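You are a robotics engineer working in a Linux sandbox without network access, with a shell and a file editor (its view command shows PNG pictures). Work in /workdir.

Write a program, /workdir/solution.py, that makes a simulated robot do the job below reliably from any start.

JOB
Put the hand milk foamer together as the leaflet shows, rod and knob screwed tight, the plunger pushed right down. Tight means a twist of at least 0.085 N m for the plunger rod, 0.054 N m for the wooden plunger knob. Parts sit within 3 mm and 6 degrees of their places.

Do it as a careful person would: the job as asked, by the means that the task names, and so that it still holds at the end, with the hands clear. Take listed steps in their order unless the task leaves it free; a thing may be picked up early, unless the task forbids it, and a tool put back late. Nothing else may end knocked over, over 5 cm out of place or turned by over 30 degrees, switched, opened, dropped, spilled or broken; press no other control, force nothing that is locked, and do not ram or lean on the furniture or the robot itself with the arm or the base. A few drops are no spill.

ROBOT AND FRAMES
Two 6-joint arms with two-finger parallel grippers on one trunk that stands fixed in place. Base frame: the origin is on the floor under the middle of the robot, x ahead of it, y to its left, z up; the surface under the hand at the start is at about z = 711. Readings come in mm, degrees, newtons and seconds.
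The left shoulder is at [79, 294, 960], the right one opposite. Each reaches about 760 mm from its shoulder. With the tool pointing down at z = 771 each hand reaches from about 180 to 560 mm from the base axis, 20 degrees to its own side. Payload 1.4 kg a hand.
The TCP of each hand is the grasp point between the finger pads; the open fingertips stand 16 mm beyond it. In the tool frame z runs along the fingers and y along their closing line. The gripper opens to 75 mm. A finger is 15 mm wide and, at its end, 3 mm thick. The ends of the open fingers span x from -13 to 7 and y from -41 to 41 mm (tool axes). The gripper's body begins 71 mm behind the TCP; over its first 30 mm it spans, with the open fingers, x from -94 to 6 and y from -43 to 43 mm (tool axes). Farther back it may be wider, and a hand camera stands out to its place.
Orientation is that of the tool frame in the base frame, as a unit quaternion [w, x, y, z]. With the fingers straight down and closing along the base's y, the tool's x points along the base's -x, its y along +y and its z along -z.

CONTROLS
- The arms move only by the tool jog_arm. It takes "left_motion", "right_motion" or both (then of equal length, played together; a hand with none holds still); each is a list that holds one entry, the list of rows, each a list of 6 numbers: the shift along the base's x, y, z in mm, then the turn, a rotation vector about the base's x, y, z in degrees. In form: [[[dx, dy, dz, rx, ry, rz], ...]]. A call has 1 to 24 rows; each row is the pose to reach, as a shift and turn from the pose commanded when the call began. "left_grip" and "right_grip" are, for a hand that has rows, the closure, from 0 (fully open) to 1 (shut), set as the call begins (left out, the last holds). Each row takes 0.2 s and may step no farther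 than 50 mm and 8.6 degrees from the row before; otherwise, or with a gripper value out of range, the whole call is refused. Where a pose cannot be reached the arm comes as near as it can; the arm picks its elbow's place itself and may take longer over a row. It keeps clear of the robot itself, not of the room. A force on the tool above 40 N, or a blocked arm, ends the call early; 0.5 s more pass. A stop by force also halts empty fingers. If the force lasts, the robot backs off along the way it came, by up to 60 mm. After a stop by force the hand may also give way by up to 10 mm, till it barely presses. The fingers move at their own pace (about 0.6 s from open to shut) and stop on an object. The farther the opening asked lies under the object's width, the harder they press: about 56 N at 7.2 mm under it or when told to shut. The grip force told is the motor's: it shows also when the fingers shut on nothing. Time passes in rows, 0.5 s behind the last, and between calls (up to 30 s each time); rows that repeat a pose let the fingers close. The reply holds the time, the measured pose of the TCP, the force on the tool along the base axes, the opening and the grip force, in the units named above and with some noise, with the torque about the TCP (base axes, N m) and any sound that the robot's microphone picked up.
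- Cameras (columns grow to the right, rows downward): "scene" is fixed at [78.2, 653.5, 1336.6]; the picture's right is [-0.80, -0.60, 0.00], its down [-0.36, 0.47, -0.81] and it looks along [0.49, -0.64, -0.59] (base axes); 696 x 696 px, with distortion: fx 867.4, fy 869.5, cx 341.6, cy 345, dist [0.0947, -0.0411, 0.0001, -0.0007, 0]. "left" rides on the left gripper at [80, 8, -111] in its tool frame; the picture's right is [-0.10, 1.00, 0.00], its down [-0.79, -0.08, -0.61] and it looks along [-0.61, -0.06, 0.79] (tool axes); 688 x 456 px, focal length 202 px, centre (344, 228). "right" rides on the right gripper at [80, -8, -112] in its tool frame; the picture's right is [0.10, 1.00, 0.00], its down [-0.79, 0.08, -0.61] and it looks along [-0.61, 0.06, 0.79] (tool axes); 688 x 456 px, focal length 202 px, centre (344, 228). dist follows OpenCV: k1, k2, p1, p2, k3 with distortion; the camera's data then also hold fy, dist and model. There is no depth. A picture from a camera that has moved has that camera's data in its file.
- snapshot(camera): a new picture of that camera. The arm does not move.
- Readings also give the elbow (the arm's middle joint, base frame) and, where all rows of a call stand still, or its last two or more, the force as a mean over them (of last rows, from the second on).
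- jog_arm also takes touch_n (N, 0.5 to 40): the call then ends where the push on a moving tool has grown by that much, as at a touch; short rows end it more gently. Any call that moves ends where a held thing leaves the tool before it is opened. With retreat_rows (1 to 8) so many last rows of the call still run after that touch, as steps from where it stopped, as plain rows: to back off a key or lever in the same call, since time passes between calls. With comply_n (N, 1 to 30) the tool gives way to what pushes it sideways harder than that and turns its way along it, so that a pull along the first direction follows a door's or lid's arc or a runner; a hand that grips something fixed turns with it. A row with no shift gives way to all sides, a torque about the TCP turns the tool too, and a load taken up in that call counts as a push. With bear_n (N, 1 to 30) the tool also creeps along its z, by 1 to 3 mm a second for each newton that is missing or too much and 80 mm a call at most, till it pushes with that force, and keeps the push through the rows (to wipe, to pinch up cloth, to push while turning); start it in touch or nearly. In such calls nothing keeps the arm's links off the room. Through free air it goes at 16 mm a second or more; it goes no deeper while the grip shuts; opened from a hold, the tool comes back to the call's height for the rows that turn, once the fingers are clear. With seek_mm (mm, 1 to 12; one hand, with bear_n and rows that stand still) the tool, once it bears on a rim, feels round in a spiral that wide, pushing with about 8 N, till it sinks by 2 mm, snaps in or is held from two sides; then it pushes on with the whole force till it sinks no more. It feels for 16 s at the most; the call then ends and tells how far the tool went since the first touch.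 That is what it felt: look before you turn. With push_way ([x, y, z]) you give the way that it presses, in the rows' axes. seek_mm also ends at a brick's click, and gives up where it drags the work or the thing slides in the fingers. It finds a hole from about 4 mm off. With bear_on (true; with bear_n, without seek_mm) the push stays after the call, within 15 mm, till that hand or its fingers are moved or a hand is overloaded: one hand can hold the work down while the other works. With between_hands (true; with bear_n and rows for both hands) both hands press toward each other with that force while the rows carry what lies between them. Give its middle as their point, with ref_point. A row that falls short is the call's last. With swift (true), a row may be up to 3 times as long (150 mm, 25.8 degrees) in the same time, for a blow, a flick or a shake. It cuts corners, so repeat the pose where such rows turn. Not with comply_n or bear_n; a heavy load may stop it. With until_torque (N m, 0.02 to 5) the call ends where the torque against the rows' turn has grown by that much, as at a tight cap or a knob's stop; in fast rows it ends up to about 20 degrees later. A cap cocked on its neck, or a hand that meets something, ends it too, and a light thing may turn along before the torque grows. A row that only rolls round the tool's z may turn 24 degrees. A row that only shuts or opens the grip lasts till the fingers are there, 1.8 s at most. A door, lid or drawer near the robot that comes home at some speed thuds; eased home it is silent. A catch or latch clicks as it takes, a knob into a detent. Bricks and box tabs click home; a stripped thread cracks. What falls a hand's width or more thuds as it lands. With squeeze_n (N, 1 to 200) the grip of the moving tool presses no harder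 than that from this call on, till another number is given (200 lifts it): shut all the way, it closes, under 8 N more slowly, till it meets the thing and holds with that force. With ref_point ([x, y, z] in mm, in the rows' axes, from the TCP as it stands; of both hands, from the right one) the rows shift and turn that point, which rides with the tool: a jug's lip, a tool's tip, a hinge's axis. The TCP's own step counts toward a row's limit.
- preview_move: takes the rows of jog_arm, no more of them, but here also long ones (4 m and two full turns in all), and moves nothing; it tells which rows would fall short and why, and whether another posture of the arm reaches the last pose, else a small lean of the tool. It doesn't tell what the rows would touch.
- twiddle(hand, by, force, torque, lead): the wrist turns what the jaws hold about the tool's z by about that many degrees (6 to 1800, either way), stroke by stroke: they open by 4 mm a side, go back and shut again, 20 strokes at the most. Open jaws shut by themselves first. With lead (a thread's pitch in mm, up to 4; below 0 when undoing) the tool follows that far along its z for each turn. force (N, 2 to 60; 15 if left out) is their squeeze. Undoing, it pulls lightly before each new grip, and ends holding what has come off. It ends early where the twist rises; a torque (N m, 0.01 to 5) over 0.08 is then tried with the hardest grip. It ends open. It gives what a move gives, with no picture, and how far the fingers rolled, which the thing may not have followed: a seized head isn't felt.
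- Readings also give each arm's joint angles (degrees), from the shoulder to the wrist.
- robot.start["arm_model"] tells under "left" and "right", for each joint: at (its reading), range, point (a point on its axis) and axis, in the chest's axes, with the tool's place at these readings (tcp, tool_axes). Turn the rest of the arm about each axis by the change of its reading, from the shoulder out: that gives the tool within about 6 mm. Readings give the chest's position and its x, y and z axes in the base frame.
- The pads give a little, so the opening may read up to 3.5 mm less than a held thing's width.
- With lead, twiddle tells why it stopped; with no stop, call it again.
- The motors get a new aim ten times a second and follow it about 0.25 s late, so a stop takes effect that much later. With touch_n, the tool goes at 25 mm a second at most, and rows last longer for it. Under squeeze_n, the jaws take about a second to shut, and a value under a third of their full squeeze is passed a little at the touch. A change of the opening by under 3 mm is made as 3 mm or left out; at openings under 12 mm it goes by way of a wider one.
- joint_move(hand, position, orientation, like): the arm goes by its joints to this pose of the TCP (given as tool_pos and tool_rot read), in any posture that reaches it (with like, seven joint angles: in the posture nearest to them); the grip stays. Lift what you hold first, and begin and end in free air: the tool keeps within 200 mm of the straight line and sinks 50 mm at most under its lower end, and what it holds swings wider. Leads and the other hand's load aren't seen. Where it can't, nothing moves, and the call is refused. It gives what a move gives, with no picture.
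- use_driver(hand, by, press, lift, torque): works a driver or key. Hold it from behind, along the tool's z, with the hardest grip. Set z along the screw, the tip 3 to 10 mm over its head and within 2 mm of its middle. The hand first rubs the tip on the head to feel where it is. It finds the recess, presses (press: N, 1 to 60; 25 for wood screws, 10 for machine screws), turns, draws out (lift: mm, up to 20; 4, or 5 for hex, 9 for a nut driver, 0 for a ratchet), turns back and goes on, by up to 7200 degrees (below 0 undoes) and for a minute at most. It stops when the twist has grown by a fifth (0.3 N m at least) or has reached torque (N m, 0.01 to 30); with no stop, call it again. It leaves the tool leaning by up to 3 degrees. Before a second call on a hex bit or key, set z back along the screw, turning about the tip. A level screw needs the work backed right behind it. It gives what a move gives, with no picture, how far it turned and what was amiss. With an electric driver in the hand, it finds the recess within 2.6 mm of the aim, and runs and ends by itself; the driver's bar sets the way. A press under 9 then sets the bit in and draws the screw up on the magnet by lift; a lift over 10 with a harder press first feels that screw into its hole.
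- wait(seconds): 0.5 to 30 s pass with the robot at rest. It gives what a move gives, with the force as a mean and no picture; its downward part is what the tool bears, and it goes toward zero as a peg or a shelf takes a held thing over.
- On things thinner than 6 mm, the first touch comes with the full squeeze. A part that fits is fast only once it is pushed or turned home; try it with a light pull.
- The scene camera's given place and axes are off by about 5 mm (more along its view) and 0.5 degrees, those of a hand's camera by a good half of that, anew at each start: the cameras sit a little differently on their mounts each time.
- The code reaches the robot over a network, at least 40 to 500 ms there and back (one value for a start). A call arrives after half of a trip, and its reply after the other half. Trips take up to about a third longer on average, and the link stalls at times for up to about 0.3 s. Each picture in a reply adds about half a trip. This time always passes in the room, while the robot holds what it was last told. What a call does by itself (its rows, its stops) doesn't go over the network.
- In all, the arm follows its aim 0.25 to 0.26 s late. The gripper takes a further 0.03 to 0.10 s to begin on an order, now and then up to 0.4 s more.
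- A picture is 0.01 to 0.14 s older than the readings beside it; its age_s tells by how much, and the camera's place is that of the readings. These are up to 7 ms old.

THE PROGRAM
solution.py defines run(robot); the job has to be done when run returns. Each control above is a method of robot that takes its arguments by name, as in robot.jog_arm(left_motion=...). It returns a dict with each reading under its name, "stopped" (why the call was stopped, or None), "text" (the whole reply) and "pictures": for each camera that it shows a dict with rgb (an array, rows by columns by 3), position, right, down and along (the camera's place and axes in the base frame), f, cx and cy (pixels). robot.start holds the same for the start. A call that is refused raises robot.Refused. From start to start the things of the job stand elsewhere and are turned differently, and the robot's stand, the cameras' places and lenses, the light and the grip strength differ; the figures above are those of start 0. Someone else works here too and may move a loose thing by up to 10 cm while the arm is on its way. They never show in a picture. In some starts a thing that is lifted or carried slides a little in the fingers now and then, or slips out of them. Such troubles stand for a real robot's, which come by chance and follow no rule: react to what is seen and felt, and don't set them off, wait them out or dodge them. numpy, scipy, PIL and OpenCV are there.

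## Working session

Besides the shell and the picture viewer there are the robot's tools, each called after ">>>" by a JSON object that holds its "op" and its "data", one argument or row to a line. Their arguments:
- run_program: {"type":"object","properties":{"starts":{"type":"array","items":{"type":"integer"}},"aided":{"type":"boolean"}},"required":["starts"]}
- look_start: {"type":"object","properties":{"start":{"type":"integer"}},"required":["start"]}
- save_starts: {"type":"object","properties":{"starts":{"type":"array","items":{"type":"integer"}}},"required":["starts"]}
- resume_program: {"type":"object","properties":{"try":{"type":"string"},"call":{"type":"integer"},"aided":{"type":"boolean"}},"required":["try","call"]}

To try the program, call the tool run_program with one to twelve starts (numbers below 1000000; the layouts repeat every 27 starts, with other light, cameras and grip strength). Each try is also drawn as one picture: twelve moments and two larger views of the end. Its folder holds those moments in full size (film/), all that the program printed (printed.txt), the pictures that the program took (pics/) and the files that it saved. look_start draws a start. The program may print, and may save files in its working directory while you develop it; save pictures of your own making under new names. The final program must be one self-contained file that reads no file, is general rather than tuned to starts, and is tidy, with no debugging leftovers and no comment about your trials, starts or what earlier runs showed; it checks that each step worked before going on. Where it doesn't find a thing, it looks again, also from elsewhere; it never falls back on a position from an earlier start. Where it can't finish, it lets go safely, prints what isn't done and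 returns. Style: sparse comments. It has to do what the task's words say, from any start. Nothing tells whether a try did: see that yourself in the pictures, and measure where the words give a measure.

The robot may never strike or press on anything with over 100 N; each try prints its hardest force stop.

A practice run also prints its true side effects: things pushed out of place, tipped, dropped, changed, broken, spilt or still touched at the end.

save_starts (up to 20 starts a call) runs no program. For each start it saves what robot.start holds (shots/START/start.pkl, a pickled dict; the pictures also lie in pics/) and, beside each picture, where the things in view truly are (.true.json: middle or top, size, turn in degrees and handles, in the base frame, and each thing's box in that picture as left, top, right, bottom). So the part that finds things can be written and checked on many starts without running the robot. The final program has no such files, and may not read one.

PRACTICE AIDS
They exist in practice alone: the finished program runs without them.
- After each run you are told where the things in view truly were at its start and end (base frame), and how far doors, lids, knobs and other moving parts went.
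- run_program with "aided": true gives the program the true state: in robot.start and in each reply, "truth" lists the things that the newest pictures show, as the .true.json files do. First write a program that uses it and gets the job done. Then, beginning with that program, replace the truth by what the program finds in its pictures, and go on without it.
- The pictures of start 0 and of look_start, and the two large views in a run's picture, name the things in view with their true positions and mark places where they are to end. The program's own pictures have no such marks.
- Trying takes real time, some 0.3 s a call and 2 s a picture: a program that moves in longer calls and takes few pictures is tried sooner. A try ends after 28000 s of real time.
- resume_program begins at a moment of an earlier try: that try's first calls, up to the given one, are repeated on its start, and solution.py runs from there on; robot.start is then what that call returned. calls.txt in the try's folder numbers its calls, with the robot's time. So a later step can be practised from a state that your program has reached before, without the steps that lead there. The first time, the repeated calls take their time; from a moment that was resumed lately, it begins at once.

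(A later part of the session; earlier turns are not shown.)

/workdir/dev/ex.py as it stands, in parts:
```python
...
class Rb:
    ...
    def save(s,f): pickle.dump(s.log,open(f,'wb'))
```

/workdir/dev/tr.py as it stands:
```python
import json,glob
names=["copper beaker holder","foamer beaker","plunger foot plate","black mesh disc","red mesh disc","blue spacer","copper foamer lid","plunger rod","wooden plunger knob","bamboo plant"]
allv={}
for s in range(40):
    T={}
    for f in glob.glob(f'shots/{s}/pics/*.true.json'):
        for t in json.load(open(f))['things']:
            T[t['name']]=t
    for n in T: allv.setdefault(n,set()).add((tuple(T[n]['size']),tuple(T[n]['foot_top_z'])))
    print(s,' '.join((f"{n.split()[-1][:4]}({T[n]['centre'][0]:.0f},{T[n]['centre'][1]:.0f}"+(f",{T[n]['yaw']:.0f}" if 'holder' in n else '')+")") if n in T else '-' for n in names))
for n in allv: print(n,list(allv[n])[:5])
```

```bash
cd /workdir; cat dev/harness.py dev/trace.py dev/xa.py dev/build.py dev/off.py; ls runs | tail -15; ls runs/030_start9 | head -30
```

```text
# ================= dev harness
import pickle as _pk, time as _tm, sys as _sys, os as _os, json as _js, traceback as _tb
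np.set_printoptions(precision=2, suppress=True, linewidth=200)
class Tap:
    def __init__(s, robot, n=0):
        s._r = robot; s.start = robot.start; s.Refused = robot.Refused; s.n = n; s.log = []; s.truth = {}; s.note(robot.start); s.t = 0
    def note(s, r):
        t = r.get('truth') or []
        if isinstance(t, dict): t = t.get('things') or [x for v in t.values() for x in (v['things'] if isinstance(v, dict) else v)]
        for x in t: s.truth[x['name']] = x
    def __getattr__(s, name):
        f = getattr(s._r, name)
        def call(**kw):
            s.n += 1
            r = f(**kw); s.note(r); s.t = r.get('time', s.t)
            s.log.append((s.n, name, kw, {k: v for k, v in r.items() if k != 'pictures'}))
            if r.get('stopped'): print(f'  [{s.n}] STOP', r['stopped'])
            extra = [l for l in r.get('text', '').split('\n') if not l.startswith(('left_', 'right_', 'time', 'chest', 'left joints', 'right joints'))]
            if name != 'snapshot' and extra: print(f'  [{s.n}]', ' | '.join(extra)[:400])
            return r
        return call
class _Pk(_pk.Pickler):
    def persistent_id(s, o):
        if isinstance(o, Tap): return 'robot'
        if isinstance(o, Picture): return 'none'
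        if isinstance(o, type) and globals().get(o.__name__) is o: return 'class ' + o.__name__
        for k, v in SHAPES.items():
            if o is v: return 'shape ' + k
def save_state(o, name):
    with open(name, 'wb') as f: _Pk(f).dump(o)
def load_state(name, robot):
    class U(_pk.Unpickler):
        def persistent_load(s, k): return robot if k == 'robot' else None if k == 'none' else globals()[k[6:]] if k.startswith('class') else SHAPES[k[6:]]
    return U(open(name, 'rb')).load()
def checkpoint(w, tag=''):
    save_state(w, f'cp{w.robot.n}.pkl'); print(f'== checkpoint {w.robot.n} {tag} t={w.robot.t}')
_look, _pic = World.look, Arm.picture
def _picture(s, shot=None):
    p = _pic(s, shot); p.n = s.robot.n if shot is None else 0; p.q = s.q.copy(); return p
def _logged_look(s, arm, picture=None, **kw):
    picture = picture or arm.picture()
    if SAVE_LOOKS: save_state((s, arm.side, picture.n), f'look{picture.n}_{arm.side}.pkl')
    seen = _look(s, arm, picture, **kw)
    LOOKS.append(dict(n=picture.n, side=arm.side, q=arm.q.copy(), lag=arm.lag, cam=arm.camera(), mount=arm.mount, width=arm.width, seen=seen, poses={b.name: b.pose() for b in s.present()}, held=[b.name for b in s.present() if b.rides_on(arm)]))
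    if VERBOSE: print(f'  look[{picture.n}]', arm.side[0], ' '.join(f'{k[:5]}:{v:.2f}' for k, v in seen.items()))
    return seen
LOOKS, SAVE_LOOKS, VERBOSE = [], False, False
World.look, Arm.picture = _logged_look, _picture
TRUE = {'holder': 'copper beaker holder', 'beaker': 'foamer beaker', 'plate': 'plunger foot plate', 'black disc': 'black mesh disc', 'red disc': 'red mesh disc', 'spacer': 'blue spacer', 'rod': 'plunger rod', 'stand': 'rod stand', 'lid': 'copper foamer lid', 'knob': 'wooden plunger knob'}
def true_pose(truth, name):
    t = truth.get(TRUE['holder' if name == 'handle' else name])
    if t is None: return None
    R = rot([0, 0, t['yaw']]); p = np.array([*t['centre'][:2], t['foot_top_z'][0]], float)
    if name in ('holder', 'handle'): p += R[:, 0] * (-17.5 + (HANDLE_OUT if name == 'handle' else 0))
    return frame(p, R)
def init_from_truth(w, truth):
    for name in TRUE:
        T = true_pose(truth, name)
        if T is not None: w[name].put(None, T, [.6, .6, .1 if T[2, 3] < 712 else .5, .1, .1, 2])
    w['handle'].put(w['holder'], frame([HANDLE_OUT, 0, 0]), [1, .1, 1, 0, 0, 0])
    init_fixtures(w, truth)
def init_fixtures(w, truth):
    t = truth.get('disc rest') or dict(centre=(np.array(truth['black mesh disc']['centre']) + truth['red mesh disc']['centre']) / 2, yaw=truth['red mesh disc']['yaw']); w.fixtures['rest'] = Block([-75, -25, 0], [75, 25, 12]), frame([*t['centre'][:2], TABLE], rot([0, 0, t['yaw']]))
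    if 'bamboo plant' in truth:
        t = truth['bamboo plant']; w.fixtures['plant'] = Lathe((0, 0), (56, 0), (56, 90), (30, 90), (30, 250), (75, 250), (75, 380), (100, 380), (100, 620), (0, 620)), frame([*t['centre'][:2], TABLE])
        x, y = t['centre'][:2]; w.fixtures['leaflet'] = Block([0, -210, 0], [30, 210, 300]), frame([x + 28, y + 275, TABLE], rot([0, 20, 0]))
class TrueFinder:
    def __init__(s, w): s.world = w
    def survey(s):
        w = s.world
        a = w.right; a.follow([a.joints(frame([290, -380, 960], attitude(0, 10)))])
        for arm in w.arms:
            pics = [arm.picture(w.robot.start['pictures'][arm.side])]; g = arm.sign
            for p, yaw, pit in (([400, 230 * g, 960], -15 * g, 25), ([380, 170 * g, 960], -45 * g, 10), ([380, 300 * g, 960], 20 * g, 30)):
                arm.follow([arm.joints(frame(p, attitude(yaw, pit)))]); pics.append(arm.picture())
            w.calibrate(arm, pics)
            if g > 0: init_from_truth(w, w.robot.truth)
            for p in pics[1:]: arm.moved_to(p.q); w.look(arm, p)
            arm.follow([arm.joints(frame([290, 380 * g, 960], attitude(0, 10)))])
        t = w.robot.truth['bamboo plant']['centre']; init_fixtures(w, w.robot.truth); w.front, w.left_end = t[0] - 260, t[1] + 497
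    def forget(s, b): b.known = False
    def find(s, b):
        if not b.known:
            w = s.world; w.left.picture(); t = w.robot.truth[TRUE[b.name]]; print('  find', t); b.put(None, true_pose(w.robot.truth, b.name), [2, 2, .1, .1, .1, 2])
    def confirm(s, arm, b):
        w = s.world; root = b.root()
        for k in range(2):
            seen = w.look(arm)
            if max(seen.get(x.name, 0) for x in w.present() if x.rides_on(root)) > FOUND: return
            T = true_pose(w.robot.truth, root.name); d = norm(T[:3, 3] - root.point()); print('  refind', b.name, T[:3, 3], 'by', round(d, 1), seen)
            if d > 8: root.put(None, T, [2, 2, .1, .1, .1, 2]); raise Moved(b.name)
            root.loosen([3, 3, 0, 0, 0, 0])
def tr(w, *names):
    return ' | '.join(f"{n} {w.robot.truth[TRUE[n]]['centre'][:2]} y{w.robot.truth[TRUE[n]]['yaw']:.0f} z{w.robot.truth[TRUE[n]]['foot_top_z']} t{w.robot.truth[TRUE[n]].get('tilt')}" for n in names)
def harness(robot, f, n=0, quiet=False):
    tap = Tap(robot, n); t0 = _tm.time(); out = _sys.stdout
    if quiet: _sys.stdout = open('trace.txt', 'w', buffering=1)
    try: f(tap)
    except Exception: print(_tb.format_exc())
    _pk.dump((tap.log, LOOKS), open('log.pkl', 'wb')); _sys.stdout = out
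    if quiet: print(open('trace.txt').read().strip().split('\n')[-1][:150])
    print('real', round(_tm.time() - t0), 'sim', tap.t, 'calls', tap.n)
def _wrap(cls, name, after):
    f = getattr(cls, name)
    def g(s, *a, **k):
        r = f(s, *a, **k); after(s, r, *a, **k); return r
    setattr(cls, name, g)
def _t(w, n):
    t = w.robot.truth.get(TRUE.get(n))
    return '' if t is None else f"true {t['centre'][:2]} z{t['foot_top_z']} t{t.get('tilt')} y{t['yaw']:.0f}"
def _p(s, *a): print(f'[{s.world.robot.n}|{s.world.robot.t:.0f}]', *a)
_wrap(Hands, 'take', lambda s, r, b, way: _p(s, 'took', b.name, way.part.name, way.arm.side, way.pitch, 'w', way.arm.width, 'local', b.local()[:3, 3], 'tilt %.1f' % tilt(b.pose()), 'm %.2f' % b.match))
_wrap(Hands, 'bring', lambda s, r, b, *a: r and _p(s, 'brought', b.name, b.point(), 'local', b.local()[:3, 3], 'tilt %.1f' % tilt(b.pose()), 'w', s.way.arm.width, _t(s.world, b.name)))
_wrap(Hands, 'set_down', lambda s, r, b, *a: _p(s, 'down', b.name, b.point(), _t(s.world, b.name)))
_wrap(Hands, 'watch', lambda s, r, b, t, *a: _p(s, '   watch', b.name, carry(inverse(t.pose()), b.point()), 'F', s.way.arm.force, 'm %.2f %.2f' % (b.match, t.match), _t(s.world, b.name), '|', _t(s.world, t.name)))
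_wrap(Job, 'fit', lambda s, r, n: (_p(s, 'fitted', n, s.world[n].local()[:3, 3], 'm %.2f' % s.world[n].match, _t(s.world, n))))
_wrap(Hands, 'sweep', lambda s, r, b, *a: _p(s, 'sweep', b.name, r and (r[0], r[1].side, '%.0f' % (180 - tilt(r.grip)))))
def _rel(w, n):
    t = w.robot.truth; o = {'rod': 'plate', 'knob': 'rod'}[n]
    return (t[TRUE[n]]['yaw'] - t[TRUE[o]]['yaw']) % 360
_wrap(Hands, 'stroke', lambda s, r, sw, F, a: _p(s, '   stroke', sw.part.name, F, min(a, sw.angle), 'twist %.2f z %.1f m %.2f' % (r, sw.part.local()[2, 3], sw.part.match), 'rel', _rel(s.world, sw.part.name), _t(s.world, sw.part.name)))
def job_of(w, finder):
    j = Job.__new__(Job); j.world = w; j.finder = finder(w); j.hands = Hands(w, j.finder); return j
def cp(j, tag=''):
    save_state(j, f'cp{j.world.robot.n}.pkl'); print(f'== cp {j.world.robot.n} {tag} t={j.world.robot.t}')
def exp(robot, j=None, first=0):
    j = j or Job(robot, FINDER)
    for i, (label, step, *args) in list(enumerate(j.steps()))[first:]:
        j.step = i; cp(j, f'{i} {label}')
        try: j.attempt(step, *args)
        except Trouble as e: print('FAILED', label, e); return
    print('ALL DONE')
FINDER = TrueFinder
def run(robot): harness(robot, exp, quiet=True)
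"""build.py [exp file | final]: solution.py = src/*.py (+ dev harness + experiment)"""
import glob,sys,ast
src=''.join(open(f).read() for f in sorted(glob.glob('/workdir/src/*.py')))
open('/workdir/dev/sol.py','w').write(src)
if len(sys.argv)>1:
    out=src.rstrip()+'\n' if sys.argv[1]=='final' else src+''.join(open(f).read() for f in ['/workdir/dev/harness.py','/workdir/dev/trace.py']+sys.argv[1:])
    ast.parse(out); open('/workdir/solution.py','w').write(out)
"""offline helpers: load a saved look, rerun it, draw overlays"""
import glob,json,sys,os
from PIL import Image
os.system('python3 /workdir/dev/build.py')
exec(open('/workdir/dev/sol.py').read()+open('/workdir/dev/harness.py').read())
SAVE_LOOKS=False
def rundir(r): return glob.glob('/workdir/runs/%03d_start%s'%(int(str(r).split(':')[0]),(str(r).split(':')+['*'])[1]))[0]
def shot(r,n,side):
    files=sorted(glob.glob(f'{rundir(r)}/pics/*_{side}.png'),key=lambda f:int(os.path.basename(f).split('_')[0]))
    ns=[e[0] for e in _pk.load(open(rundir(r)+'/log.pkl','rb'))[0] if e[1]=='snapshot' and e[2]['camera']==side]
    f=(files[0] if n==0 else files[len(files)-len(ns)+ns.index(n)])[:-4]; d=json.load(open(f+'.json')); d={k:np.array(v) if isinstance(v,list) else v for k,v in d.items()}
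    d['rgb']=np.array(Image.open(f+'.png').convert('RGB')); return d
def looks(r): return sorted((int(os.path.basename(f)[4:].split('_')[0]),f[:-4].split('_')[-1]) for f in glob.glob(rundir(r)+'/look*.pkl'))
def state(r,n,side=None):
    f=glob.glob(f'{rundir(r)}/look{n}_{side or "*"}.pkl')[0]; w,side,n=load_state(f,None)
    arm=w.left if side=='left' else w.right; p=Picture(shot(r,n,side)); p.mask_hand(arm.mount,arm.width); p.n=n
    return w,arm,p
def overlay(w,arm,p,box=None,k=1,mask=False,dots=True,gain=1):
    x0,y0,x1,y1=box or (0,0,688,456)
    im=np.clip(p.tone*gain,0,255).astype(np.uint8)
    if mask: im=im.copy(); im[p.free==0,2]=160
    M=np.array([[k,0,-k*x0+(k-1)/2],[0,k,-k*y0+(k-1)/2]],float)
    im=cv2.warpAffine(im,M,(int(k*(x1-x0)),int(k*(y1-y0))),flags=cv2.INTER_CUBIC)
    oth=[(b,b.pose()) for b in w.present()]; cam=arm.camera()
    if dots:
      for b,T in oth:
        rows,_=w.edges_of(b,T,cam,p,oth)
        for u in p.project(rows[:,:3]): cv2.circle(im,tuple(int(v) for v in (M@[*u,1])*16),int(16*(.6 if k<2 else 1)),(0,255,0),-1,cv2.LINE_AA,4)
    return im
def sheet(ims,labels,cols,name='/workdir/view/a.png'):
    ims=[cv2.putText(np.ascontiguousarray(a.copy()),str(l),(5,18),0,0.6,(255,255,0),2) for a,l in zip(ims,labels)]
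    H=max(a.shape[0] for a in ims);W=max(a.shape[1] for a in ims)
    ims=[np.pad(a,((0,H-a.shape[0]),(0,W-a.shape[1]),(0,0))) for a in ims]
    while len(ims)%cols: ims.append(ims[0]*0)
    Image.fromarray(np.vstack([np.hstack(ims[i:i+cols]) for i in range(0,len(ims),cols)])).save(name)
if __name__=='__main__':
    # off.py run n,n,n [zoom] [nodots]
    r=sys.argv[1]; k=float(sys.argv[3]) if len(sys.argv)>3 else 1; ims=[];L=[]
    for n in sys.argv[2].split(','):
        w,arm,p=state(r,int(n)); w.look(arm,p)
        h=int(220/k); box=None if k==1 else (344-h,200-h,344+h,200+h)
        ims.append(overlay(w,arm,p,box,k,mask=k==1,dots=len(sys.argv)<5)[::-1,::-1]);L.append(n)
    sheet(ims,L,2 if k==1 else 3)
027_start8
028_start8
029_start8
030_start0
030_start1
030_start11
030_start13
030_start17
030_start2
030_start21
030_start3
030_start4
030_start6
030_start7
030_start9
calls.txt
cp0.pkl
cp128.pkl
cp15.pkl
cp157.pkl
cp191.pkl
cp34.pkl
cp420.pkl
cp587.pkl
cp624.pkl
cp660.pkl
cp704.pkl
cp72.pkl
cp97.pkl
film
film.png
log.pkl
pics
printed.txt
solution.py
trace.txt
```

```bash
cd /workdir; cut -c1-260 runs/030_start9/trace.txt | head -130
```

```text
== cp 0 0 finding the parts t=0
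== cp 15 1 setting out the holder t=30.7
[26|53] took holder handle left 30 w 17.5 local [75.17 31.97 42.44] tilt 1.4 m 0.87
[28|58] brought holder [406.24   8.07 725.58] local [75.14 31.92 42.51] tilt 1.8 w 17.5 true [401.0, -9.0] z[723.0, 822.0] t2 y-111
[34|66] down holder [401.92  12.09 711.01] true [396.0, -4.0] z[711.0, 806.0] t0 y-111
== cp 34 2 the beaker in the holder t=65.8
[47|85] took beaker beaker left 30 w 59.7 local [45.44 -0.06 90.67] tilt 1.7 m 0.81
[49|90] brought beaker [397.08  17.86 764.88] local [45.3   0.07 90.93] tilt 1.3 w 59.4 true [398.0, 17.0] z[764.0, 880.0] t1 y135
[67|117]    watch beaker [-0.36 -1.37 32.95] F [ 0.4 -0.2 -1.3] m 0.77 0.71 true [400.0, 14.0] z[743.0, 859.0] t1 y136 | true [395.0, -3.0] z[711.0, 806.0] t0 y-110
[69|120]    watch beaker [0.38 0.29 5.42] F [ 1.3 -1.4  0.4] m 0.72 0.66 true [401.0, 13.0] z[716.0, 831.0] t0 y136 | true [394.0, -3.0] z[711.0, 806.0] t0 y-109
[72|124] fitted beaker [0.36 0.3  5.46] m 0.76 true [401.0, 13.0] z[716.0, 831.0] t0 y136
== cp 72 3 setting out the foot plate t=124.0
[88|149] took plate plate left 45 w 50.2 local [ 7.05 -0.35 18.55] tilt 0.8 m 0.80
[91|157] brought plate [ 405.71 -267.16  728.6 ] local [ 6.61 -0.21 19.34] tilt 0.8 w 50.2 true [406.0, -266.0] z[728.0, 766.0] t1 y19
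[97|165] down plate [ 404.68 -266.91  710.98] true [405.0, -266.0] z[711.0, 748.0] t0 y19
== cp 97 4 the black disc on the stud t=164.7
[110|189] took black disc black disc right 30 w 51.2 local [ 0.62  0.03 13.43] tilt 0.7 m 0.99
[112|194] brought black disc [ 403.21 -265.96  764.31] local [ 0.42  0.16 13.75] tilt 0.6 w 51.2 true [404.0, -266.0] z[763.0, 769.0] t0 y-172
[123|209]    watch black disc [-0.13 -0.27 31.78] F [ 0.   0.7 -0.5] m 0.89 0.77 true [404.0, -267.0] z[742.0, 748.0] t1 y-171 | true [404.0, -266.0] z[711.0, 748.0] t0 y19
[125|212]    watch black disc [-0.17  0.01 11.33] F [-0.3  0.   1.2] m 0.94 0.79 true [404.0, -266.0] z[722.0, 728.0] t0 y-171 | true [403.0, -266.0] z[711.0, 748.0] t0 y19
[128|216] fitted black disc [-0.14  0.07  8.99] m 0.93 true [404.0, -266.0] z[720.0, 725.0] t0 y-171
== cp 128 5 the spacer on the stud t=215.9
[140|235] took spacer spacer right 30 w 16.8 local [ 4.86 -0.05 19.69] tilt 0.5 m 1.00
[143|242] brought spacer [ 403.27 -266.71  767.53] local [ 4.67  0.06 20.09] tilt 0.2 w 16.8 true [403.0, -267.0] z[767.0, 777.0] t0 y-82
[152|253]    watch spacer [-0.68  0.35 31.97] F [-0.7  0.9  0.7] m 0.84 0.65 true [402.0, -266.0] z[743.0, 753.0] t0 y-81 | true [403.0, -266.0] z[711.0, 748.0] t0 y19
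[154|256]    watch spacer [-0.47  0.29 15.33] F [ 0.1  0.6 -0.5] m 0.57 0.61 true [402.0, -266.0] z[727.0, 737.0] t0 y-81 | true [403.0, -266.0] z[711.0, 748.0] t0 y19
[157|259] fitted spacer [-0.2   0.18 13.13] m 0.95 true [402.0, -266.0] z[725.0, 735.0] t0 y-81
== cp 157 6 the red disc on the stud t=259.2
[166|274] took red disc red disc right 0 w 50.8 local [ 0.55 -0.14  9.97] tilt 0.3 m 0.97
[168|279] brought red disc [ 406.03 -265.58  767.71] local [ 0.69 -0.09  9.73] tilt 0.7 w 50.8 true [407.0, -266.0] z[765.0, 771.0] t1 y-173
[176|288]    watch red disc [ 0.97 -0.31 38.81] F [ 0.3 -0.1  3.8] m 0.95 0.68 true [405.0, -266.0] z[748.0, 753.0] t0 y-173 | true [403.0, -266.0] z[711.0, 748.0] t0 y19
[178|290]    watch red disc [ 0.78 -0.22 41.4 ] F [ 1.2  0.6 -1.4] m 0.94 0.60 true [405.0, -266.0] z[750.0, 756.0] t0 y-173 | true [403.0, -266.0] z[711.0, 748.0] t0 y19
[186|303]    watch red disc [-0.67  0.23 33.48] F [ 1.2 -0.1  0.4] m 0.94 0.48 true [404.0, -266.0] z[742.0, 748.0] t0 y-173 | true [403.0, -266.0] z[711.0, 748.0] t0 y19
[188|305]    watch red disc [-0.82  0.19 25.93] F [2.  0.3 1.3] m 0.97 0.56 true [404.0, -266.0] z[735.0, 740.0] t0 y-173 | true [403.0, -266.0] z[711.0, 748.0] t0 y19
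[191|309] fitted red disc [ 0.18  0.06 24.24] m 0.97 true [404.0, -266.0] z[735.0, 740.0] t0 y-173
== cp 191 7 the rod on the stud t=308.8
[203|330] took rod rod right 45 w 5.0 local [75.59 -0.14 89.09] tilt 0.7 m 0.82
[205|337] brought rod [ 399.14 -267.09  764.01] local [75.66  0.07 88.62] tilt 0.7 w 5.0 true [401.0, -268.0] z[763.0, 896.0] t1 y-110
[226|372]    watch rod [ 2.56 -0.35 37.19] F [-1.8  0.4  3.2] m 0.85 0.23 true [408.0, -266.0] z[746.0, 880.0] t2 y-105 | true [410.0, -265.0] z[711.0, 750.0] t2 y20
[228|374]    watch rod [ 1.66 -0.41 38.92] F [ 1.1  0.  -0.6] m 0.85 0.34 true [405.0, -266.0] z[748.0, 881.0] t2 y-105 | true [407.0, -266.0] z[712.0, 751.0] t2 y20
[234|383]    watch rod [ 6.24 -1.07 37.75] F [-0.8 -0.4  2.1] m 0.87 0.37 true [409.0, -265.0] z[746.0, 880.0] t2 y-104 | true [413.0, -265.0] z[711.0, 750.0] t2 y21
[236|385]    watch rod [ 2.77 -0.29 40.19] F [ 0.8 -0.2 -0.3] m 0.88 0.37 true [406.0, -266.0] z[749.0, 882.0] t2 y-104 | true [409.0, -265.0] z[713.0, 752.0] t2 y21
[250|410]    watch rod [ 6.06 -2.76 38.39] F [-0.1 -0.1  2.5] m 0.90 0.30 true [409.0, -267.0] z[747.0, 880.0] t3 y-106 | true [413.0, -266.0] z[711.0, 751.0] t3 y19
[252|412]    watch rod [ 1.95 -2.06 39.51] F [ 1.2  0.1 -1.1] m 0.87 0.17 true [406.0, -268.0] z[747.0, 881.0] t2 y-105 | true [409.0, -267.0] z[712.0, 751.0] t2 y20
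[263|431]    watch rod [ 6.08 -0.7  38.18] F [-2.   0.4  3. ] m 0.87 0.26 true [407.0, -265.0] z[746.0, 880.0] t2 y-103 | true [411.0, -264.0] z[711.0, 750.0] t2 y21
[265|433]    watch rod [ 2.36 -0.06 39.4 ] F [ 0.5 -0.1 -0.4] m 0.88 0.26 true [404.0, -265.0] z[747.0, 881.0] t2 y-103 | true [407.0, -265.0] z[712.0, 751.0] t2 y21
[282|463]    watch rod [ 5.22 -0.86 38.61] F [-1.8  0.   4.4] m 0.81 0.06 true [410.0, -266.0] z[747.0, 880.0] t3 y-103 | true [415.0, -265.0] z[711.0, 751.0] t3 y22
[284|466]    watch rod [ 0.79 -1.01 39.54] F [-0.2 -0.5 -2.5] m 0.83 0.06 true [408.0, -266.0] z[747.0, 881.0] t3 y-103 | true [413.0, -265.0] z[711.0, 752.0] t3 y22
[287|468]    watch rod [ 6.35 -1.44 38.89] F [-1.9  0.1  2.9] m 0.83 0.22 true [414.0, -265.0] z[747.0, 881.0] t4 y-103 | true [420.0, -264.0] z[710.0, 752.0] t4 y22
[289|470]    watch rod [ 6.98 -1.57 41.02] F [ 0.9 -0.1 -2. ] m 0.87 0.22 true [414.0, -265.0] z[749.0, 883.0] t4 y-103 | true [421.0, -264.0] z[712.0, 754.0] t4 y22
[295|477]    watch rod [ 5.41 -0.17 39.15] F [-2.  -0.2  3.1] m 0.93 0.23 true [412.0, -264.0] z[747.0, 881.0] t5 y-102 | true [418.0, -262.0] z[710.0, 752.0] t5 y22
[297|479]    watch rod [ 4.53 -0.68 41.46] F [ 0.3  0.  -1.9] m 0.92 0.51 true [411.0, -264.0] z[749.0, 883.0] t5 y-102 | true [418.0, -262.0] z[713.0, 754.0] t5 y22
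[305|490]    watch rod [ 6.02 -1.44 39.42] F [-1.4  0.3  2.7] m 0.94 0.26 true [413.0, -265.0] z[747.0, 881.0] t6 y-102 | true [421.0, -264.0] z[710.0, 753.0] t6 y23
[307|492]    watch rod [ 0.19 -0.2  39.54] F [ 0.   0.2 -1.1] m 0.89 0.26 true [409.0, -265.0] z[747.0, 881.0] t5 y-102 | true [416.0, -264.0] z[710.0, 753.0] t5 y23
[313|501]    watch rod [ 9.61 -1.9  39.6 ] F [-0.2 -0.7  1.8] m 0.94 0.17 true [416.0, -264.0] z[747.0, 881.0] t7 y-102 | true [426.0, -263.0] z[710.0, 754.0] t6 y23
[315|503]    watch rod [ 5.53 -1.1  39.66] F [-0.3 -0.3 -0.8] m 0.91 0.17 true [413.0, -264.0] z[747.0, 881.0] t6 y-102 | true [422.0, -263.0] z[710.0, 754.0] t6 y23
[323|514]    watch rod [ 5.66 -0.95 39.43] F [0.  0.8 1.4] m 0.91 0.42 true [414.0, -263.0] z[747.0, 881.0] t6 y-102 | true [422.0, -262.0] z[710.0, 753.0] t6 y23
[325|516]    watch rod [ 1.56  0.01 40.51] F [ 1.5 -0.7 -1.6] m 0.89 0.25 true [410.0, -264.0] z[748.0, 882.0] t5 y-102 | true [418.0, -262.0] z[711.0, 754.0] t5 y23
[342|546]    watch rod [ 8.13 -3.88 39.6 ] F [-0.9  0.1  1.5] m 0.86 0.25 true [417.0, -266.0] z[747.0, 882.0] t7 y-103 | true [427.0, -264.0] z[710.0, 754.0] t7 y22
[344|549]    watch rod [-0.3  -0.72 39.45] F [ 0.5  0.3 -0.7] m 0.84 0.25 true [412.0, -266.0] z[747.0, 881.0] t6 y-103 | true [420.0, -265.0] z[710.0, 753.0] t6 y22
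[360|577]    watch rod [11.17 -0.27 39.65] F [-0.2 -0.7  1.9] m 0.90 0.25 true [421.0, -262.0] z[748.0, 882.0] t7 y-102 | true [432.0, -261.0] z[710.0, 755.0] t7 y23
[362|580]    watch rod [ 5.81 -0.72 39.6 ] F [ 0.   0.1 -1.5] m 0.91 0.59 true [418.0, -262.0] z[747.0, 882.0] t7 y-102 | true [427.0, -261.0] z[710.0, 754.0] t7 y23
[375|600]    watch rod [ 5.85 -1.31 39.2 ] F [-1.4 -0.3  1.9] m 0.80 0.25 true [419.0, -264.0] z[747.0, 881.0] t6 y-102 | true [427.0, -263.0] z[710.0, 753.0] t6 y23
[377|603]    watch rod [ 0.34 -0.41 39.05] F [ 0.3 -0.2 -1.8] m 0.88 0.25 true [415.0, -264.0] z[747.0, 881.0] t5 y-102 | true [422.0, -263.0] z[710.0, 753.0] t5 y23
[385|615]    watch rod [ 9.89 -3.21 39.39] F [-1.6 -0.3  1.1] m 0.82 0.25 true [423.0, -264.0] z[747.0, 882.0] t7 y-102 | true [432.0, -263.0] z[710.0, 754.0] t7 y23
[387|617]    watch rod [ 0.29 -0.46 39.2 ] F [ 0.7 -0.5 -1.2] m 0.81 0.25 true [416.0, -264.0] z[747.0, 881.0] t6 y-102 | true [425.0, -263.0] z[710.0, 753.0] t6 y23
Trying again: the rod does not go on the plate
[389|620] brought rod [ 407.32 -260.27  757.44] local [77.77 -0.14 85.55] tilt 0.9 w 5.0 true [407.0, -262.0] z[755.0, 889.0] t4 y-80
  refind plate [ 411. -259.  719.] by 10.6 {'holder': np.float64(0.8691588785046729), 'black disc': np.float64(0.1111111111111111), 'plate': np.float64(0.1), 'knob': np.float64(0.9411764705882353), 'handle': np.float64(0.559322033898305), 'red disc': np.float6
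Trying again: plate
[392|623] brought rod [ 403.53 -259.27  768.46] local [77.53 -0.02 87.18] tilt 1.1 w 5.0 true [403.0, -260.0] z[767.0, 901.0] t2 y-89
[417|659]    watch rod [ 1.4  -0.85 31.44] F [ 0.8  0.4 -0.7] m 0.82 0.45 true [413.0, -256.0] z[750.0, 884.0] t3 y-90 | true [417.0, -255.0] z[714.0, 754.0] t3 y35
[420|662] fitted rod [-0.04  0.02 34.84] m 0.68 true [418.0, -254.0] z[746.0, 879.0] t0 y-90
== cp 420 8 screwing the rod tight t=662.5
[420|662] sweep rod (210, 'right', '0')
[433|686]    stroke rod 7 210 twist 0.03 z 33.7 m 0.85 rel 28.0 true [425.0, -251.0] z[745.0, 878.0] t0 y64
[443|702]    stroke rod 7 210 twist 0.02 z 33.7 m 0.40 rel 182.0 true [426.0, -251.0] z[745.0, 878.0] t0 y-146
[453|719]    stroke rod 7 210 twist 0.03 z 33.8 m 0.77 rel 335.0 true [429.0, -250.0] z[744.0, 877.0] t0 y5
[463|735]    stroke rod 7 210 twist 0.04 z 33.3 m 0.81 rel 127.0 true [430.0, -249.0] z[744.0, 877.0] t0 y156
[473|752]    stroke rod 7 210 twist 0.01 z 33.3 m 0.73 rel 279.0 true [430.0, -250.0] z[743.0, 876.0] t0 y-53
[483|768]    stroke rod 7 210 twist 0.04 z 32.6 m 0.82 rel 72.0 true [431.0, -250.0] z[742.0, 875.0] t0 y98
[493|785]    stroke rod 7 210 twist 0.03 z 32.3 m 0.79 rel 225.0 true [433.0, -249.0] z[742.0, 875.0] t0 y-111
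[503|801]    stroke rod 7 210 twist 0.03 z 31.9 m 0.85 rel 17.0 true [435.0, -247.0] z[741.0, 874.0] t0 y40
[513|818]    stroke rod 7 210 twist 0.02 z 31.2 m 0.76 rel 169.0 true [436.0, -247.0] z[741.0, 874.0] t0 y-169
[523|834]    stroke rod 7 210 twist 0.05 z 31.5 m 0.76 rel 324.0 true [437.0, -248.0] z[740.0, 873.0] t0 y-18
[533|851]    stroke rod 7 210 twist 0.08 z 31.7 m 0.71 rel 241.0 true [439.0, -253.0] z[740.0, 873.0] t0 y133
[541|863]    stroke rod 7 110 twist 0.08 z 31.6 m 0.69 rel 239.0 true [442.0, -258.0] z[740.0, 873.0] t0 y23
[541|863] sweep rod (70, 'right', '20')
  [549] the right forearm leant on something, up to 4 N
[553|884]    stroke rod 28 70 twist 0.13 z 31.6 m 0.55 rel 214.0 true [446.0, -257.0] z[740.0, 873.0] t0 y-4
  refind rod [ 452. -246.  711.] by 20.9 {'stand': np.float64(0.953125), 'knob': np.float64(0.9411764705882353), 'red disc': np.float64(0.16883116883116883), 'rod': np.float64(0.2986111111111111)}
Trying again: rod
[563|903] sweep rod (210, 'right', '0')
[565|906] sweep rod (60, 'right', '20')
[577|927]    stroke rod 28 60 twist 0.20 z 33.4 m 0.78 rel 210.0 true [449.0, -250.0] z[740.0, 873.0] t0 y-75
[587|944]    stroke rod 28 60 twist 0.22 z 32.8 m 0.93 rel 208.0 true [453.0, -251.0] z[740.0, 873.0] t0 y-107
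== cp 587 9 the plunger in the beaker t=944.0
[601|967] took plate rod right 30 w 4.6 local [ 70.5    0.35 131.92] tilt 1.3 m 0.75
[603|972] brought plate [395.95  13.35 849.84] local [ 70.54   0.23 131.7 ] tilt 0.3 w 4.6 true [396.0, 11.0] z[850.0, 887.0] t0 y81
[615|990]    watch plate [  0.43  -0.61 109.28] F [-0.8 -1.  -2.4] m 0.62 0.51 true [401.0, 8.0] z[824.0, 862.0] t0 y82 | true [401.0, 9.0] z[716.0, 831.0] t0 y134
[617|993]    watch plate [ 0.48 -0.72 73.32] F [-0.9 -0.3 -2.3] m 0.43 0.63 true [401.0, 8.0] z[789.0, 826.0] t0 y82 | true [401.0, 9.0] z[716.0, 831.0] t0 y134
[619|997]    watch plate [ 0.47 -0.59 38.66] F [-0.9  0.1 -0.6] m 0.48 0.65 true [401.0, 8.0] z[755.0, 792.0] t0 y82 | true [401.0, 9.0] z[716.0, 831.0] t0 y134
[621|1000]    watch plate [-0.28 -0.02  8.45] F [ 0.  -1.  -0.8] m 0.48 0.65 true [401.0, 8.0] z[725.0, 762.0] t0 y82 | true [401.0, 9.0] z[716.0, 831.0] t0 y134
[624|1004] fitted plate [-0.38  0.06  5.1 ] m 0.48 true [402.0, 9.0] z[721.0, 758.0] t0 y82
== cp 624 10 the lid over the rod t=1004.1
[636|1025] took lid lid left 15 w 21.1 local [ 5.47  0.16 33.43] tilt 0.4 m 0.89
[638|1030] brought lid [398.93  14.26 898.73] local [ 5.56  0.09 33.66] tilt 1.3 w 21.1 true [398.0, 13.0] z[899.0, 926.0] t1 y-111
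[653|1048]    watch lid [ -0.61   0.43 127.13] F [ 1.7 -2.2 -0.4] m 0.81 0.77 true [402.0, 9.0] z[880.0, 907.0] t1 y-111 | true [402.0, 9.0] z[750.0, 883.0] t0 y-69
[655|1051]    watch lid [-0.3   0.98 90.5 ] F [-1.4 -0.3 -0.6] m 0.81 0.52 true [403.0, 9.0] z[844.0, 870.0] t0 y-111 | true [402.0, 9.0] z[750.0, 883.0] t0 y-69
[657|1054]    watch lid [-0.03  0.26 74.24] F [0.1 0.4 0.2] m 0.91 0.62 true [402.0, 9.0] z[827.0, 853.0] t0 y-111 | true [402.0, 9.0] z[750.0, 883.0] t0 y-69
[660|1058] fitted lid [-0.13 -0.25 72.47] m 0.52 true [402.0, 9.0] z[823.0, 849.0] t0 y-111
== cp 660 11 the knob on the rod t=1057.7
[676|1083] took knob knob right 30 w 25.4 local [ 6.93  0.07 22.59] tilt 0.4 m 1.00
[679|1090] brought knob [400.51  13.8  904.67] local [ 7.05  0.24 22.27] tilt 0.5 w 25.4 true [399.0, 11.0] z[903.0, 929.0] t1 y-180
[699|1122]    watch knob [ -2.35   1.84 132.21] F [ 0.1 -0.6  0.2] m 0.97 0.53 true [404.0, 10.0] z[883.0, 909.0] t2 y-180 | true [402.0, 9.0] z[750.0, 883.0] t0 y-69
[701|1125]    watch knob [ -4.78   3.27 131.33] F [-1.1  0.2 -0.6] m 1.00 0.48 true [406.0, 11.0] z[882.0, 909.0] t2 y-179 | true [402.0, 9.0] z[750.0, 883.0] t0 y-69
[704|1128] fitted knob [  0.   0. 130.] m 0.04 true [494.0, 85.0] z[711.0, 736.0] t180 y102
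== cp 704 12 screwing the knob tight t=1128.3
[704|1128] sweep knob (200, 'left', '15')
Trying again: the fingers missed the knob
[712|1148] sweep knob (190, 'left', '15')
Trying again: the fingers missed the knob
[718|1158] sweep knob (190, 'left', '15')
Trying again: the fingers missed the knob
[724|1168] sweep knob (190, 'left', '15')
Trying again: the fingers missed the knob
[730|1178] sweep knob (190, 'left', '15')
Trying again: the fingers missed the knob
[736|1187] sweep knob (190, 'left', '15')
Trying again: the fingers missed the knob
```

View /workdir/runs/030_start11/film.png

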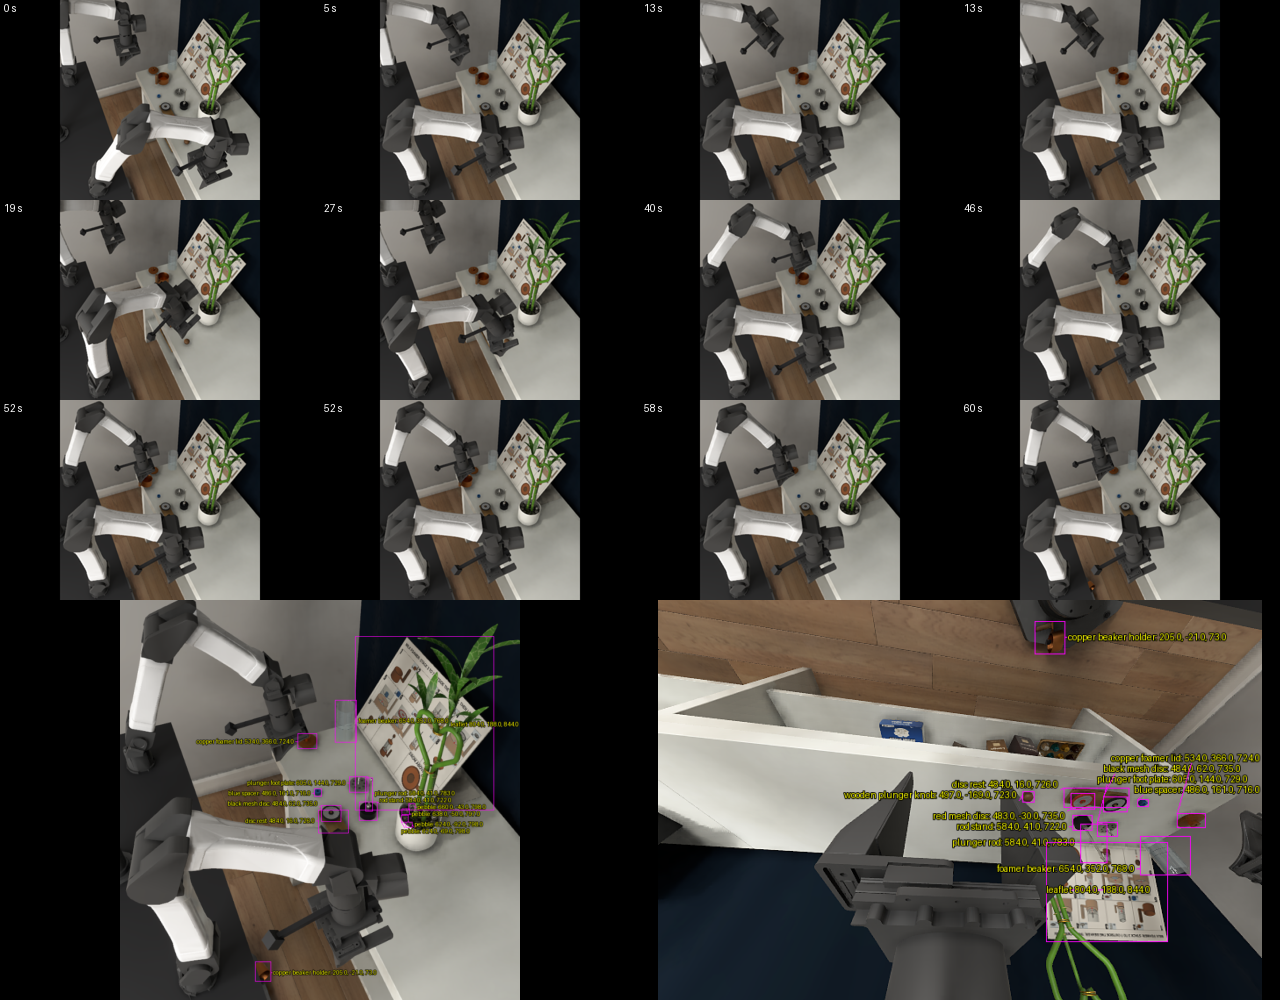

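```bash
cd /workdir; cut -c1-260 runs/030_start11/trace.txt | head -12; ls runs/030_start11/pics | grep png | tail -12; python3 dev/tr.py | head -40; cat dev/mont.py
```

```text
== cp 0 0 finding the parts t=0
== cp 15 1 setting out the holder t=30.2
[24|49] took holder handle left 15 w 17.1 local [-34.31  36.88  90.1 ] tilt 1.5 m 0.83
[26|52] brought holder [454.32 268.1  729.03] local [-34.49  36.91  90.41] tilt 1.3 w 17.1 true [441.0, 258.0] z[727.0, 831.0] t4 y-147
  [30] heard: thud
  refind holder [221.44 -15.01  20.  ] by 780.5 {'lid': np.float64(0.6458333333333334), 'black disc': np.float64(0.8739495798319328), 'red disc': np.float64(0.8431372549019608), 'stand': np.float64(0.975), 'spacer': np.float64(0.9655172413793104), 'holder': np
Trying again: holder
Trying again: no hand can get at the holder
Trying again: no hand can get at the holder
Trying again: no hand can get at the holder
Trying again: no hand can get at the holder
Trying again: no hand can get at the holder
006_left.png
009_left.png
013_right.png
015_right.png
018_right.png
022_left.png
024_left.png
026_left.png
030_left.png
033_left.png
035_left.png
040_left.png
0 hold(563,164,-8) beak(513,299) plat(420,278) disc(422,25) disc(423,-67) spac(409,109) lid(520,59) rod(565,-12) knob(467,-151) plan(630,-137)
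1 hold(614,17,145) beak(614,177) plat(496,32) disc(504,-105) disc(495,-197) spac(483,118) lid(510,221) rod(618,-87) knob(512,-292) -
2 hold(538,85,172) beak(560,194) plat(433,84) disc(475,-85) disc(473,-177) spac(409,-133) lid(443,183) rod(600,-99) knob(491,-269) plan(630,-237)
3 hold(519,171,2) beak(549,261) plat(416,205) disc(430,84) disc(429,-8) spac(518,339) lid(453,300) rod(553,60) knob(440,-135) -
4 hold(610,-7,123) beak(651,181) plat(492,17) disc(479,-94) disc(499,-184) spac(570,171) lid(465,144) rod(610,-111) knob(509,-274) -
5 hold(556,39,90) beak(601,218) plat(447,138) disc(445,26) disc(457,-65) spac(534,124) lid(477,236) rod(581,-60) knob(422,-247) plan(630,-187)
6 hold(602,150,-3) beak(617,248) plat(493,240) disc(494,83) disc(492,-9) spac(507,176) lid(479,364) rod(604,65) knob(497,-192) -
7 hold(617,137,-4) beak(582,250) plat(481,191) disc(479,84) disc(484,-8) spac(559,64) lid(478,325) rod(661,56) knob(509,-135) plan(680,-87)
8 hold(520,152,-153) beak(501,298) plat(407,156) disc(383,54) disc(400,-37) spac(469,58) lid(391,293) rod(475,-7) knob(386,-133) plan(580,-137)
9 hold(560,89,-57) beak(597,217) plat(450,76) disc(456,-78) disc(456,-170) spac(397,166) lid(474,223) rod(585,-61) knob(450,-349) plan(630,-187)
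10 hold(533,55,88) beak(539,181) plat(405,88) disc(410,15) disc(401,-77) spac(385,143) lid(430,219) rod(531,-51) knob(421,-179) plan(580,-187)
11 hold(542,257,-151) beak(654,352) plat(605,144) disc(484,62) disc(483,-30) spac(486,161) lid(534,366) rod(584,41) knob(497,-169) -
12 hold(548,99,92) beak(518,278) plat(431,136) disc(421,38) disc(419,-54) spac(371,118) lid(420,254) rod(497,1) knob(411,-119) plan(580,-137)
13 hold(564,43,128) beak(597,165) plat(453,99) disc(446,-127) disc(444,-219) spac(389,-37) lid(451,193) rod(523,-64) knob(514,-379) plan(630,-237)
14 hold(563,-23,-176) beak(445,202) plat(441,41) disc(426,-94) disc(423,-186) spac(558,200) lid(558,101) rod(561,-109) knob(478,-310) plan(630,-237)
15 hold(540,30,81) beak(569,203) plat(434,83) disc(459,-95) disc(464,-187) spac(509,185) lid(424,256) rod(565,-62) knob(436,-291) plan(630,-187)
16 hold(531,51,-125) beak(536,228) plat(416,111) disc(399,-74) disc(408,-166) spac(454,164) lid(409,242) rod(516,-57) knob(377,-270) plan(580,-187)
17 hold(574,-12,-41) beak(591,104) plat(421,-24) disc(451,-105) disc(447,-197) spac(480,47) lid(425,143) rod(565,-112) knob(454,-349) plan(630,-237)
18 hold(505,-57,-79) beak(448,57) plat(383,-73) disc(409,-171) disc(404,-263) spac(551,-144) lid(422,164) rod(494,-155) knob(431,-363) plan(580,-287)
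19 hold(576,56,-16) beak(572,219) plat(441,99) disc(456,-52) disc(462,-143) spac(384,-168) lid(471,196) rod(549,-36) knob(395,-219) plan(630,-187)
20 hold(584,96,-70) beak(561,216) plat(422,58) disc(450,-40) disc(464,-131) spac(486,40) lid(448,192) rod(558,-31) knob(469,-204) -
21 hold(501,-67,-31) beak(507,131) plat(389,17) disc(398,-131) disc(398,-223) spac(347,-65) lid(405,157) rod(515,-162) knob(368,-331) plan(580,-287)
22 hold(526,43,107) beak(537,159) plat(358,58) disc(410,-82) disc(390,-172) spac(501,-75) lid(423,152) rod(560,-69) knob(411,-333) plan(580,-237)
23 hold(555,93,-8) beak(567,197) plat(460,180) disc(445,55) disc(451,-36) spac(570,283) lid(464,284) rod(532,-9) knob(462,-194) plan(630,-137)
24 hold(553,66,18) beak(539,216) plat(431,27) disc(482,-89) disc(476,-181) spac(610,-35) lid(435,206) rod(556,-101) knob(470,-287) plan(630,-237)
25 hold(614,87,176) beak(644,207) plat(493,164) disc(510,20) disc(499,-71) spac(523,96) lid(511,276) rod(618,-4) knob(495,-149) -
26 hold(633,48,-65) beak(576,207) plat(488,117) disc(486,-31) disc(486,-123) spac(537,35) lid(486,251) rod(613,-61) knob(496,-188) -
27 hold(563,164,-8) beak(513,299) plat(420,278) disc(422,25) disc(423,-67) spac(409,109) lid(520,59) rod(565,-12) knob(467,-151) plan(630,-137)
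28 hold(614,17,145) beak(614,177) plat(496,32) disc(504,-105) disc(495,-197) spac(483,118) lid(510,221) rod(618,-87) knob(512,-292) plan(680,-237)
29 hold(538,85,172) beak(560,194) plat(433,84) disc(475,-85) disc(473,-177) spac(409,-133) lid(443,183) rod(600,-99) knob(491,-269) plan(630,-237)
30 hold(519,170,2) beak(549,261) plat(416,205) disc(430,84) disc(429,-8) spac(518,339) lid(453,300) rod(553,60) knob(440,-135) plan(630,-87)
31 hold(610,-7,123) beak(651,181) plat(492,17) disc(479,-94) disc(499,-184) spac(570,171) lid(465,144) rod(610,-111) knob(509,-274) plan(680,-237)
32 hold(556,39,90) beak(601,218) plat(447,138) disc(445,26) disc(457,-65) spac(534,124) lid(477,236) rod(581,-60) knob(422,-247) plan(630,-187)
33 hold(602,150,-3) beak(617,248) plat(493,241) disc(494,84) disc(492,-8) spac(507,176) lid(479,364) rod(604,65) knob(497,-192) plan(680,-87)
34 hold(617,137,-4) beak(582,250) plat(481,191) disc(479,84) disc(484,-8) spac(559,64) lid(478,325) rod(661,56) knob(509,-135) plan(680,-87)
35 hold(520,152,-153) beak(501,298) plat(407,156) disc(383,54) disc(400,-37) spac(469,58) lid(391,293) rod(475,-7) knob(386,-133) plan(580,-137)
36 hold(560,89,-57) beak(597,217) plat(450,76) disc(456,-78) disc(456,-170) spac(397,166) lid(474,223) rod(585,-61) knob(450,-349) -
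37 hold(533,55,88) beak(539,181) plat(405,88) disc(410,15) disc(401,-77) spac(385,143) lid(430,219) rod(531,-51) knob(421,-179) plan(580,-187)
38 hold(542,257,-151) beak(654,352) plat(605,144) disc(484,62) disc(483,-30) spac(486,161) lid(534,366) rod(584,41) knob(497,-169) plan(680,-87)
39 hold(548,99,92) beak(518,278) plat(431,136) disc(421,38) disc(419,-54) spac(371,118) lid(420,254) rod(497,1) knob(411,-119) plan(580,-137)
import pickle,numpy as np,cv2,sys
from PIL import Image
for k in range(3):
    ims=[]
    for s in range(9*k,9*k+9):
        d=pickle.load(open(f'shots/{s}/start.pkl','rb'))
        im=d['pictures']['scene']['rgb'].copy()
        im=cv2.resize(im,(600,600),interpolation=cv2.INTER_AREA)
        cv2.putText(im,str(s),(10,30),0,1,(255,255,0),2)
        ims.append(im)
    Image.fromarray(np.vstack([np.hstack(ims[3*i:3*i+3]) for i in range(3)])).save(f'view/m{k}.png')
import json
for s in range(40):
    d=pickle.load(open(f'shots/{s}/start.pkl','rb'))
    p=d['pictures']['scene']
    print(s,p['rgb'].shape,p['position'],p['along'],p['f'],d['pictures']['left']['f'],d['pictures']['left']['rgb'].shape,d['left_tool_pos'],d['right_tool_pos'],d['chest position'])
```

```bash
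cd /workdir; python3 - <<'E'
from PIL import Image
import numpy as np
ims=[np.array(Image.open(f'runs/030_start11/pics/{n}_left.png').convert('RGB'))[::-1,::-1] for n in ('024','026','030','033')]
Image.fromarray(np.vstack([np.hstack(ims[:2]),np.hstack(ims[2:])])).save('view/a.png')
E
cat runs/030_start11/calls.txt | sed -n 22,34p | cut -c1-220
```

```text
22 46.5 s jog_arm
23 48.9 s jog_arm
24 49.0 s snapshot
25 51.9 s jog_arm
26 52.0 s snapshot
27 54.4 s jog_arm
28 54.4 s snapshot
29 56.6 s jog_arm
30 57.6 s jog_arm
31 60.0 s jog_arm
32 60.0 s snapshot
```

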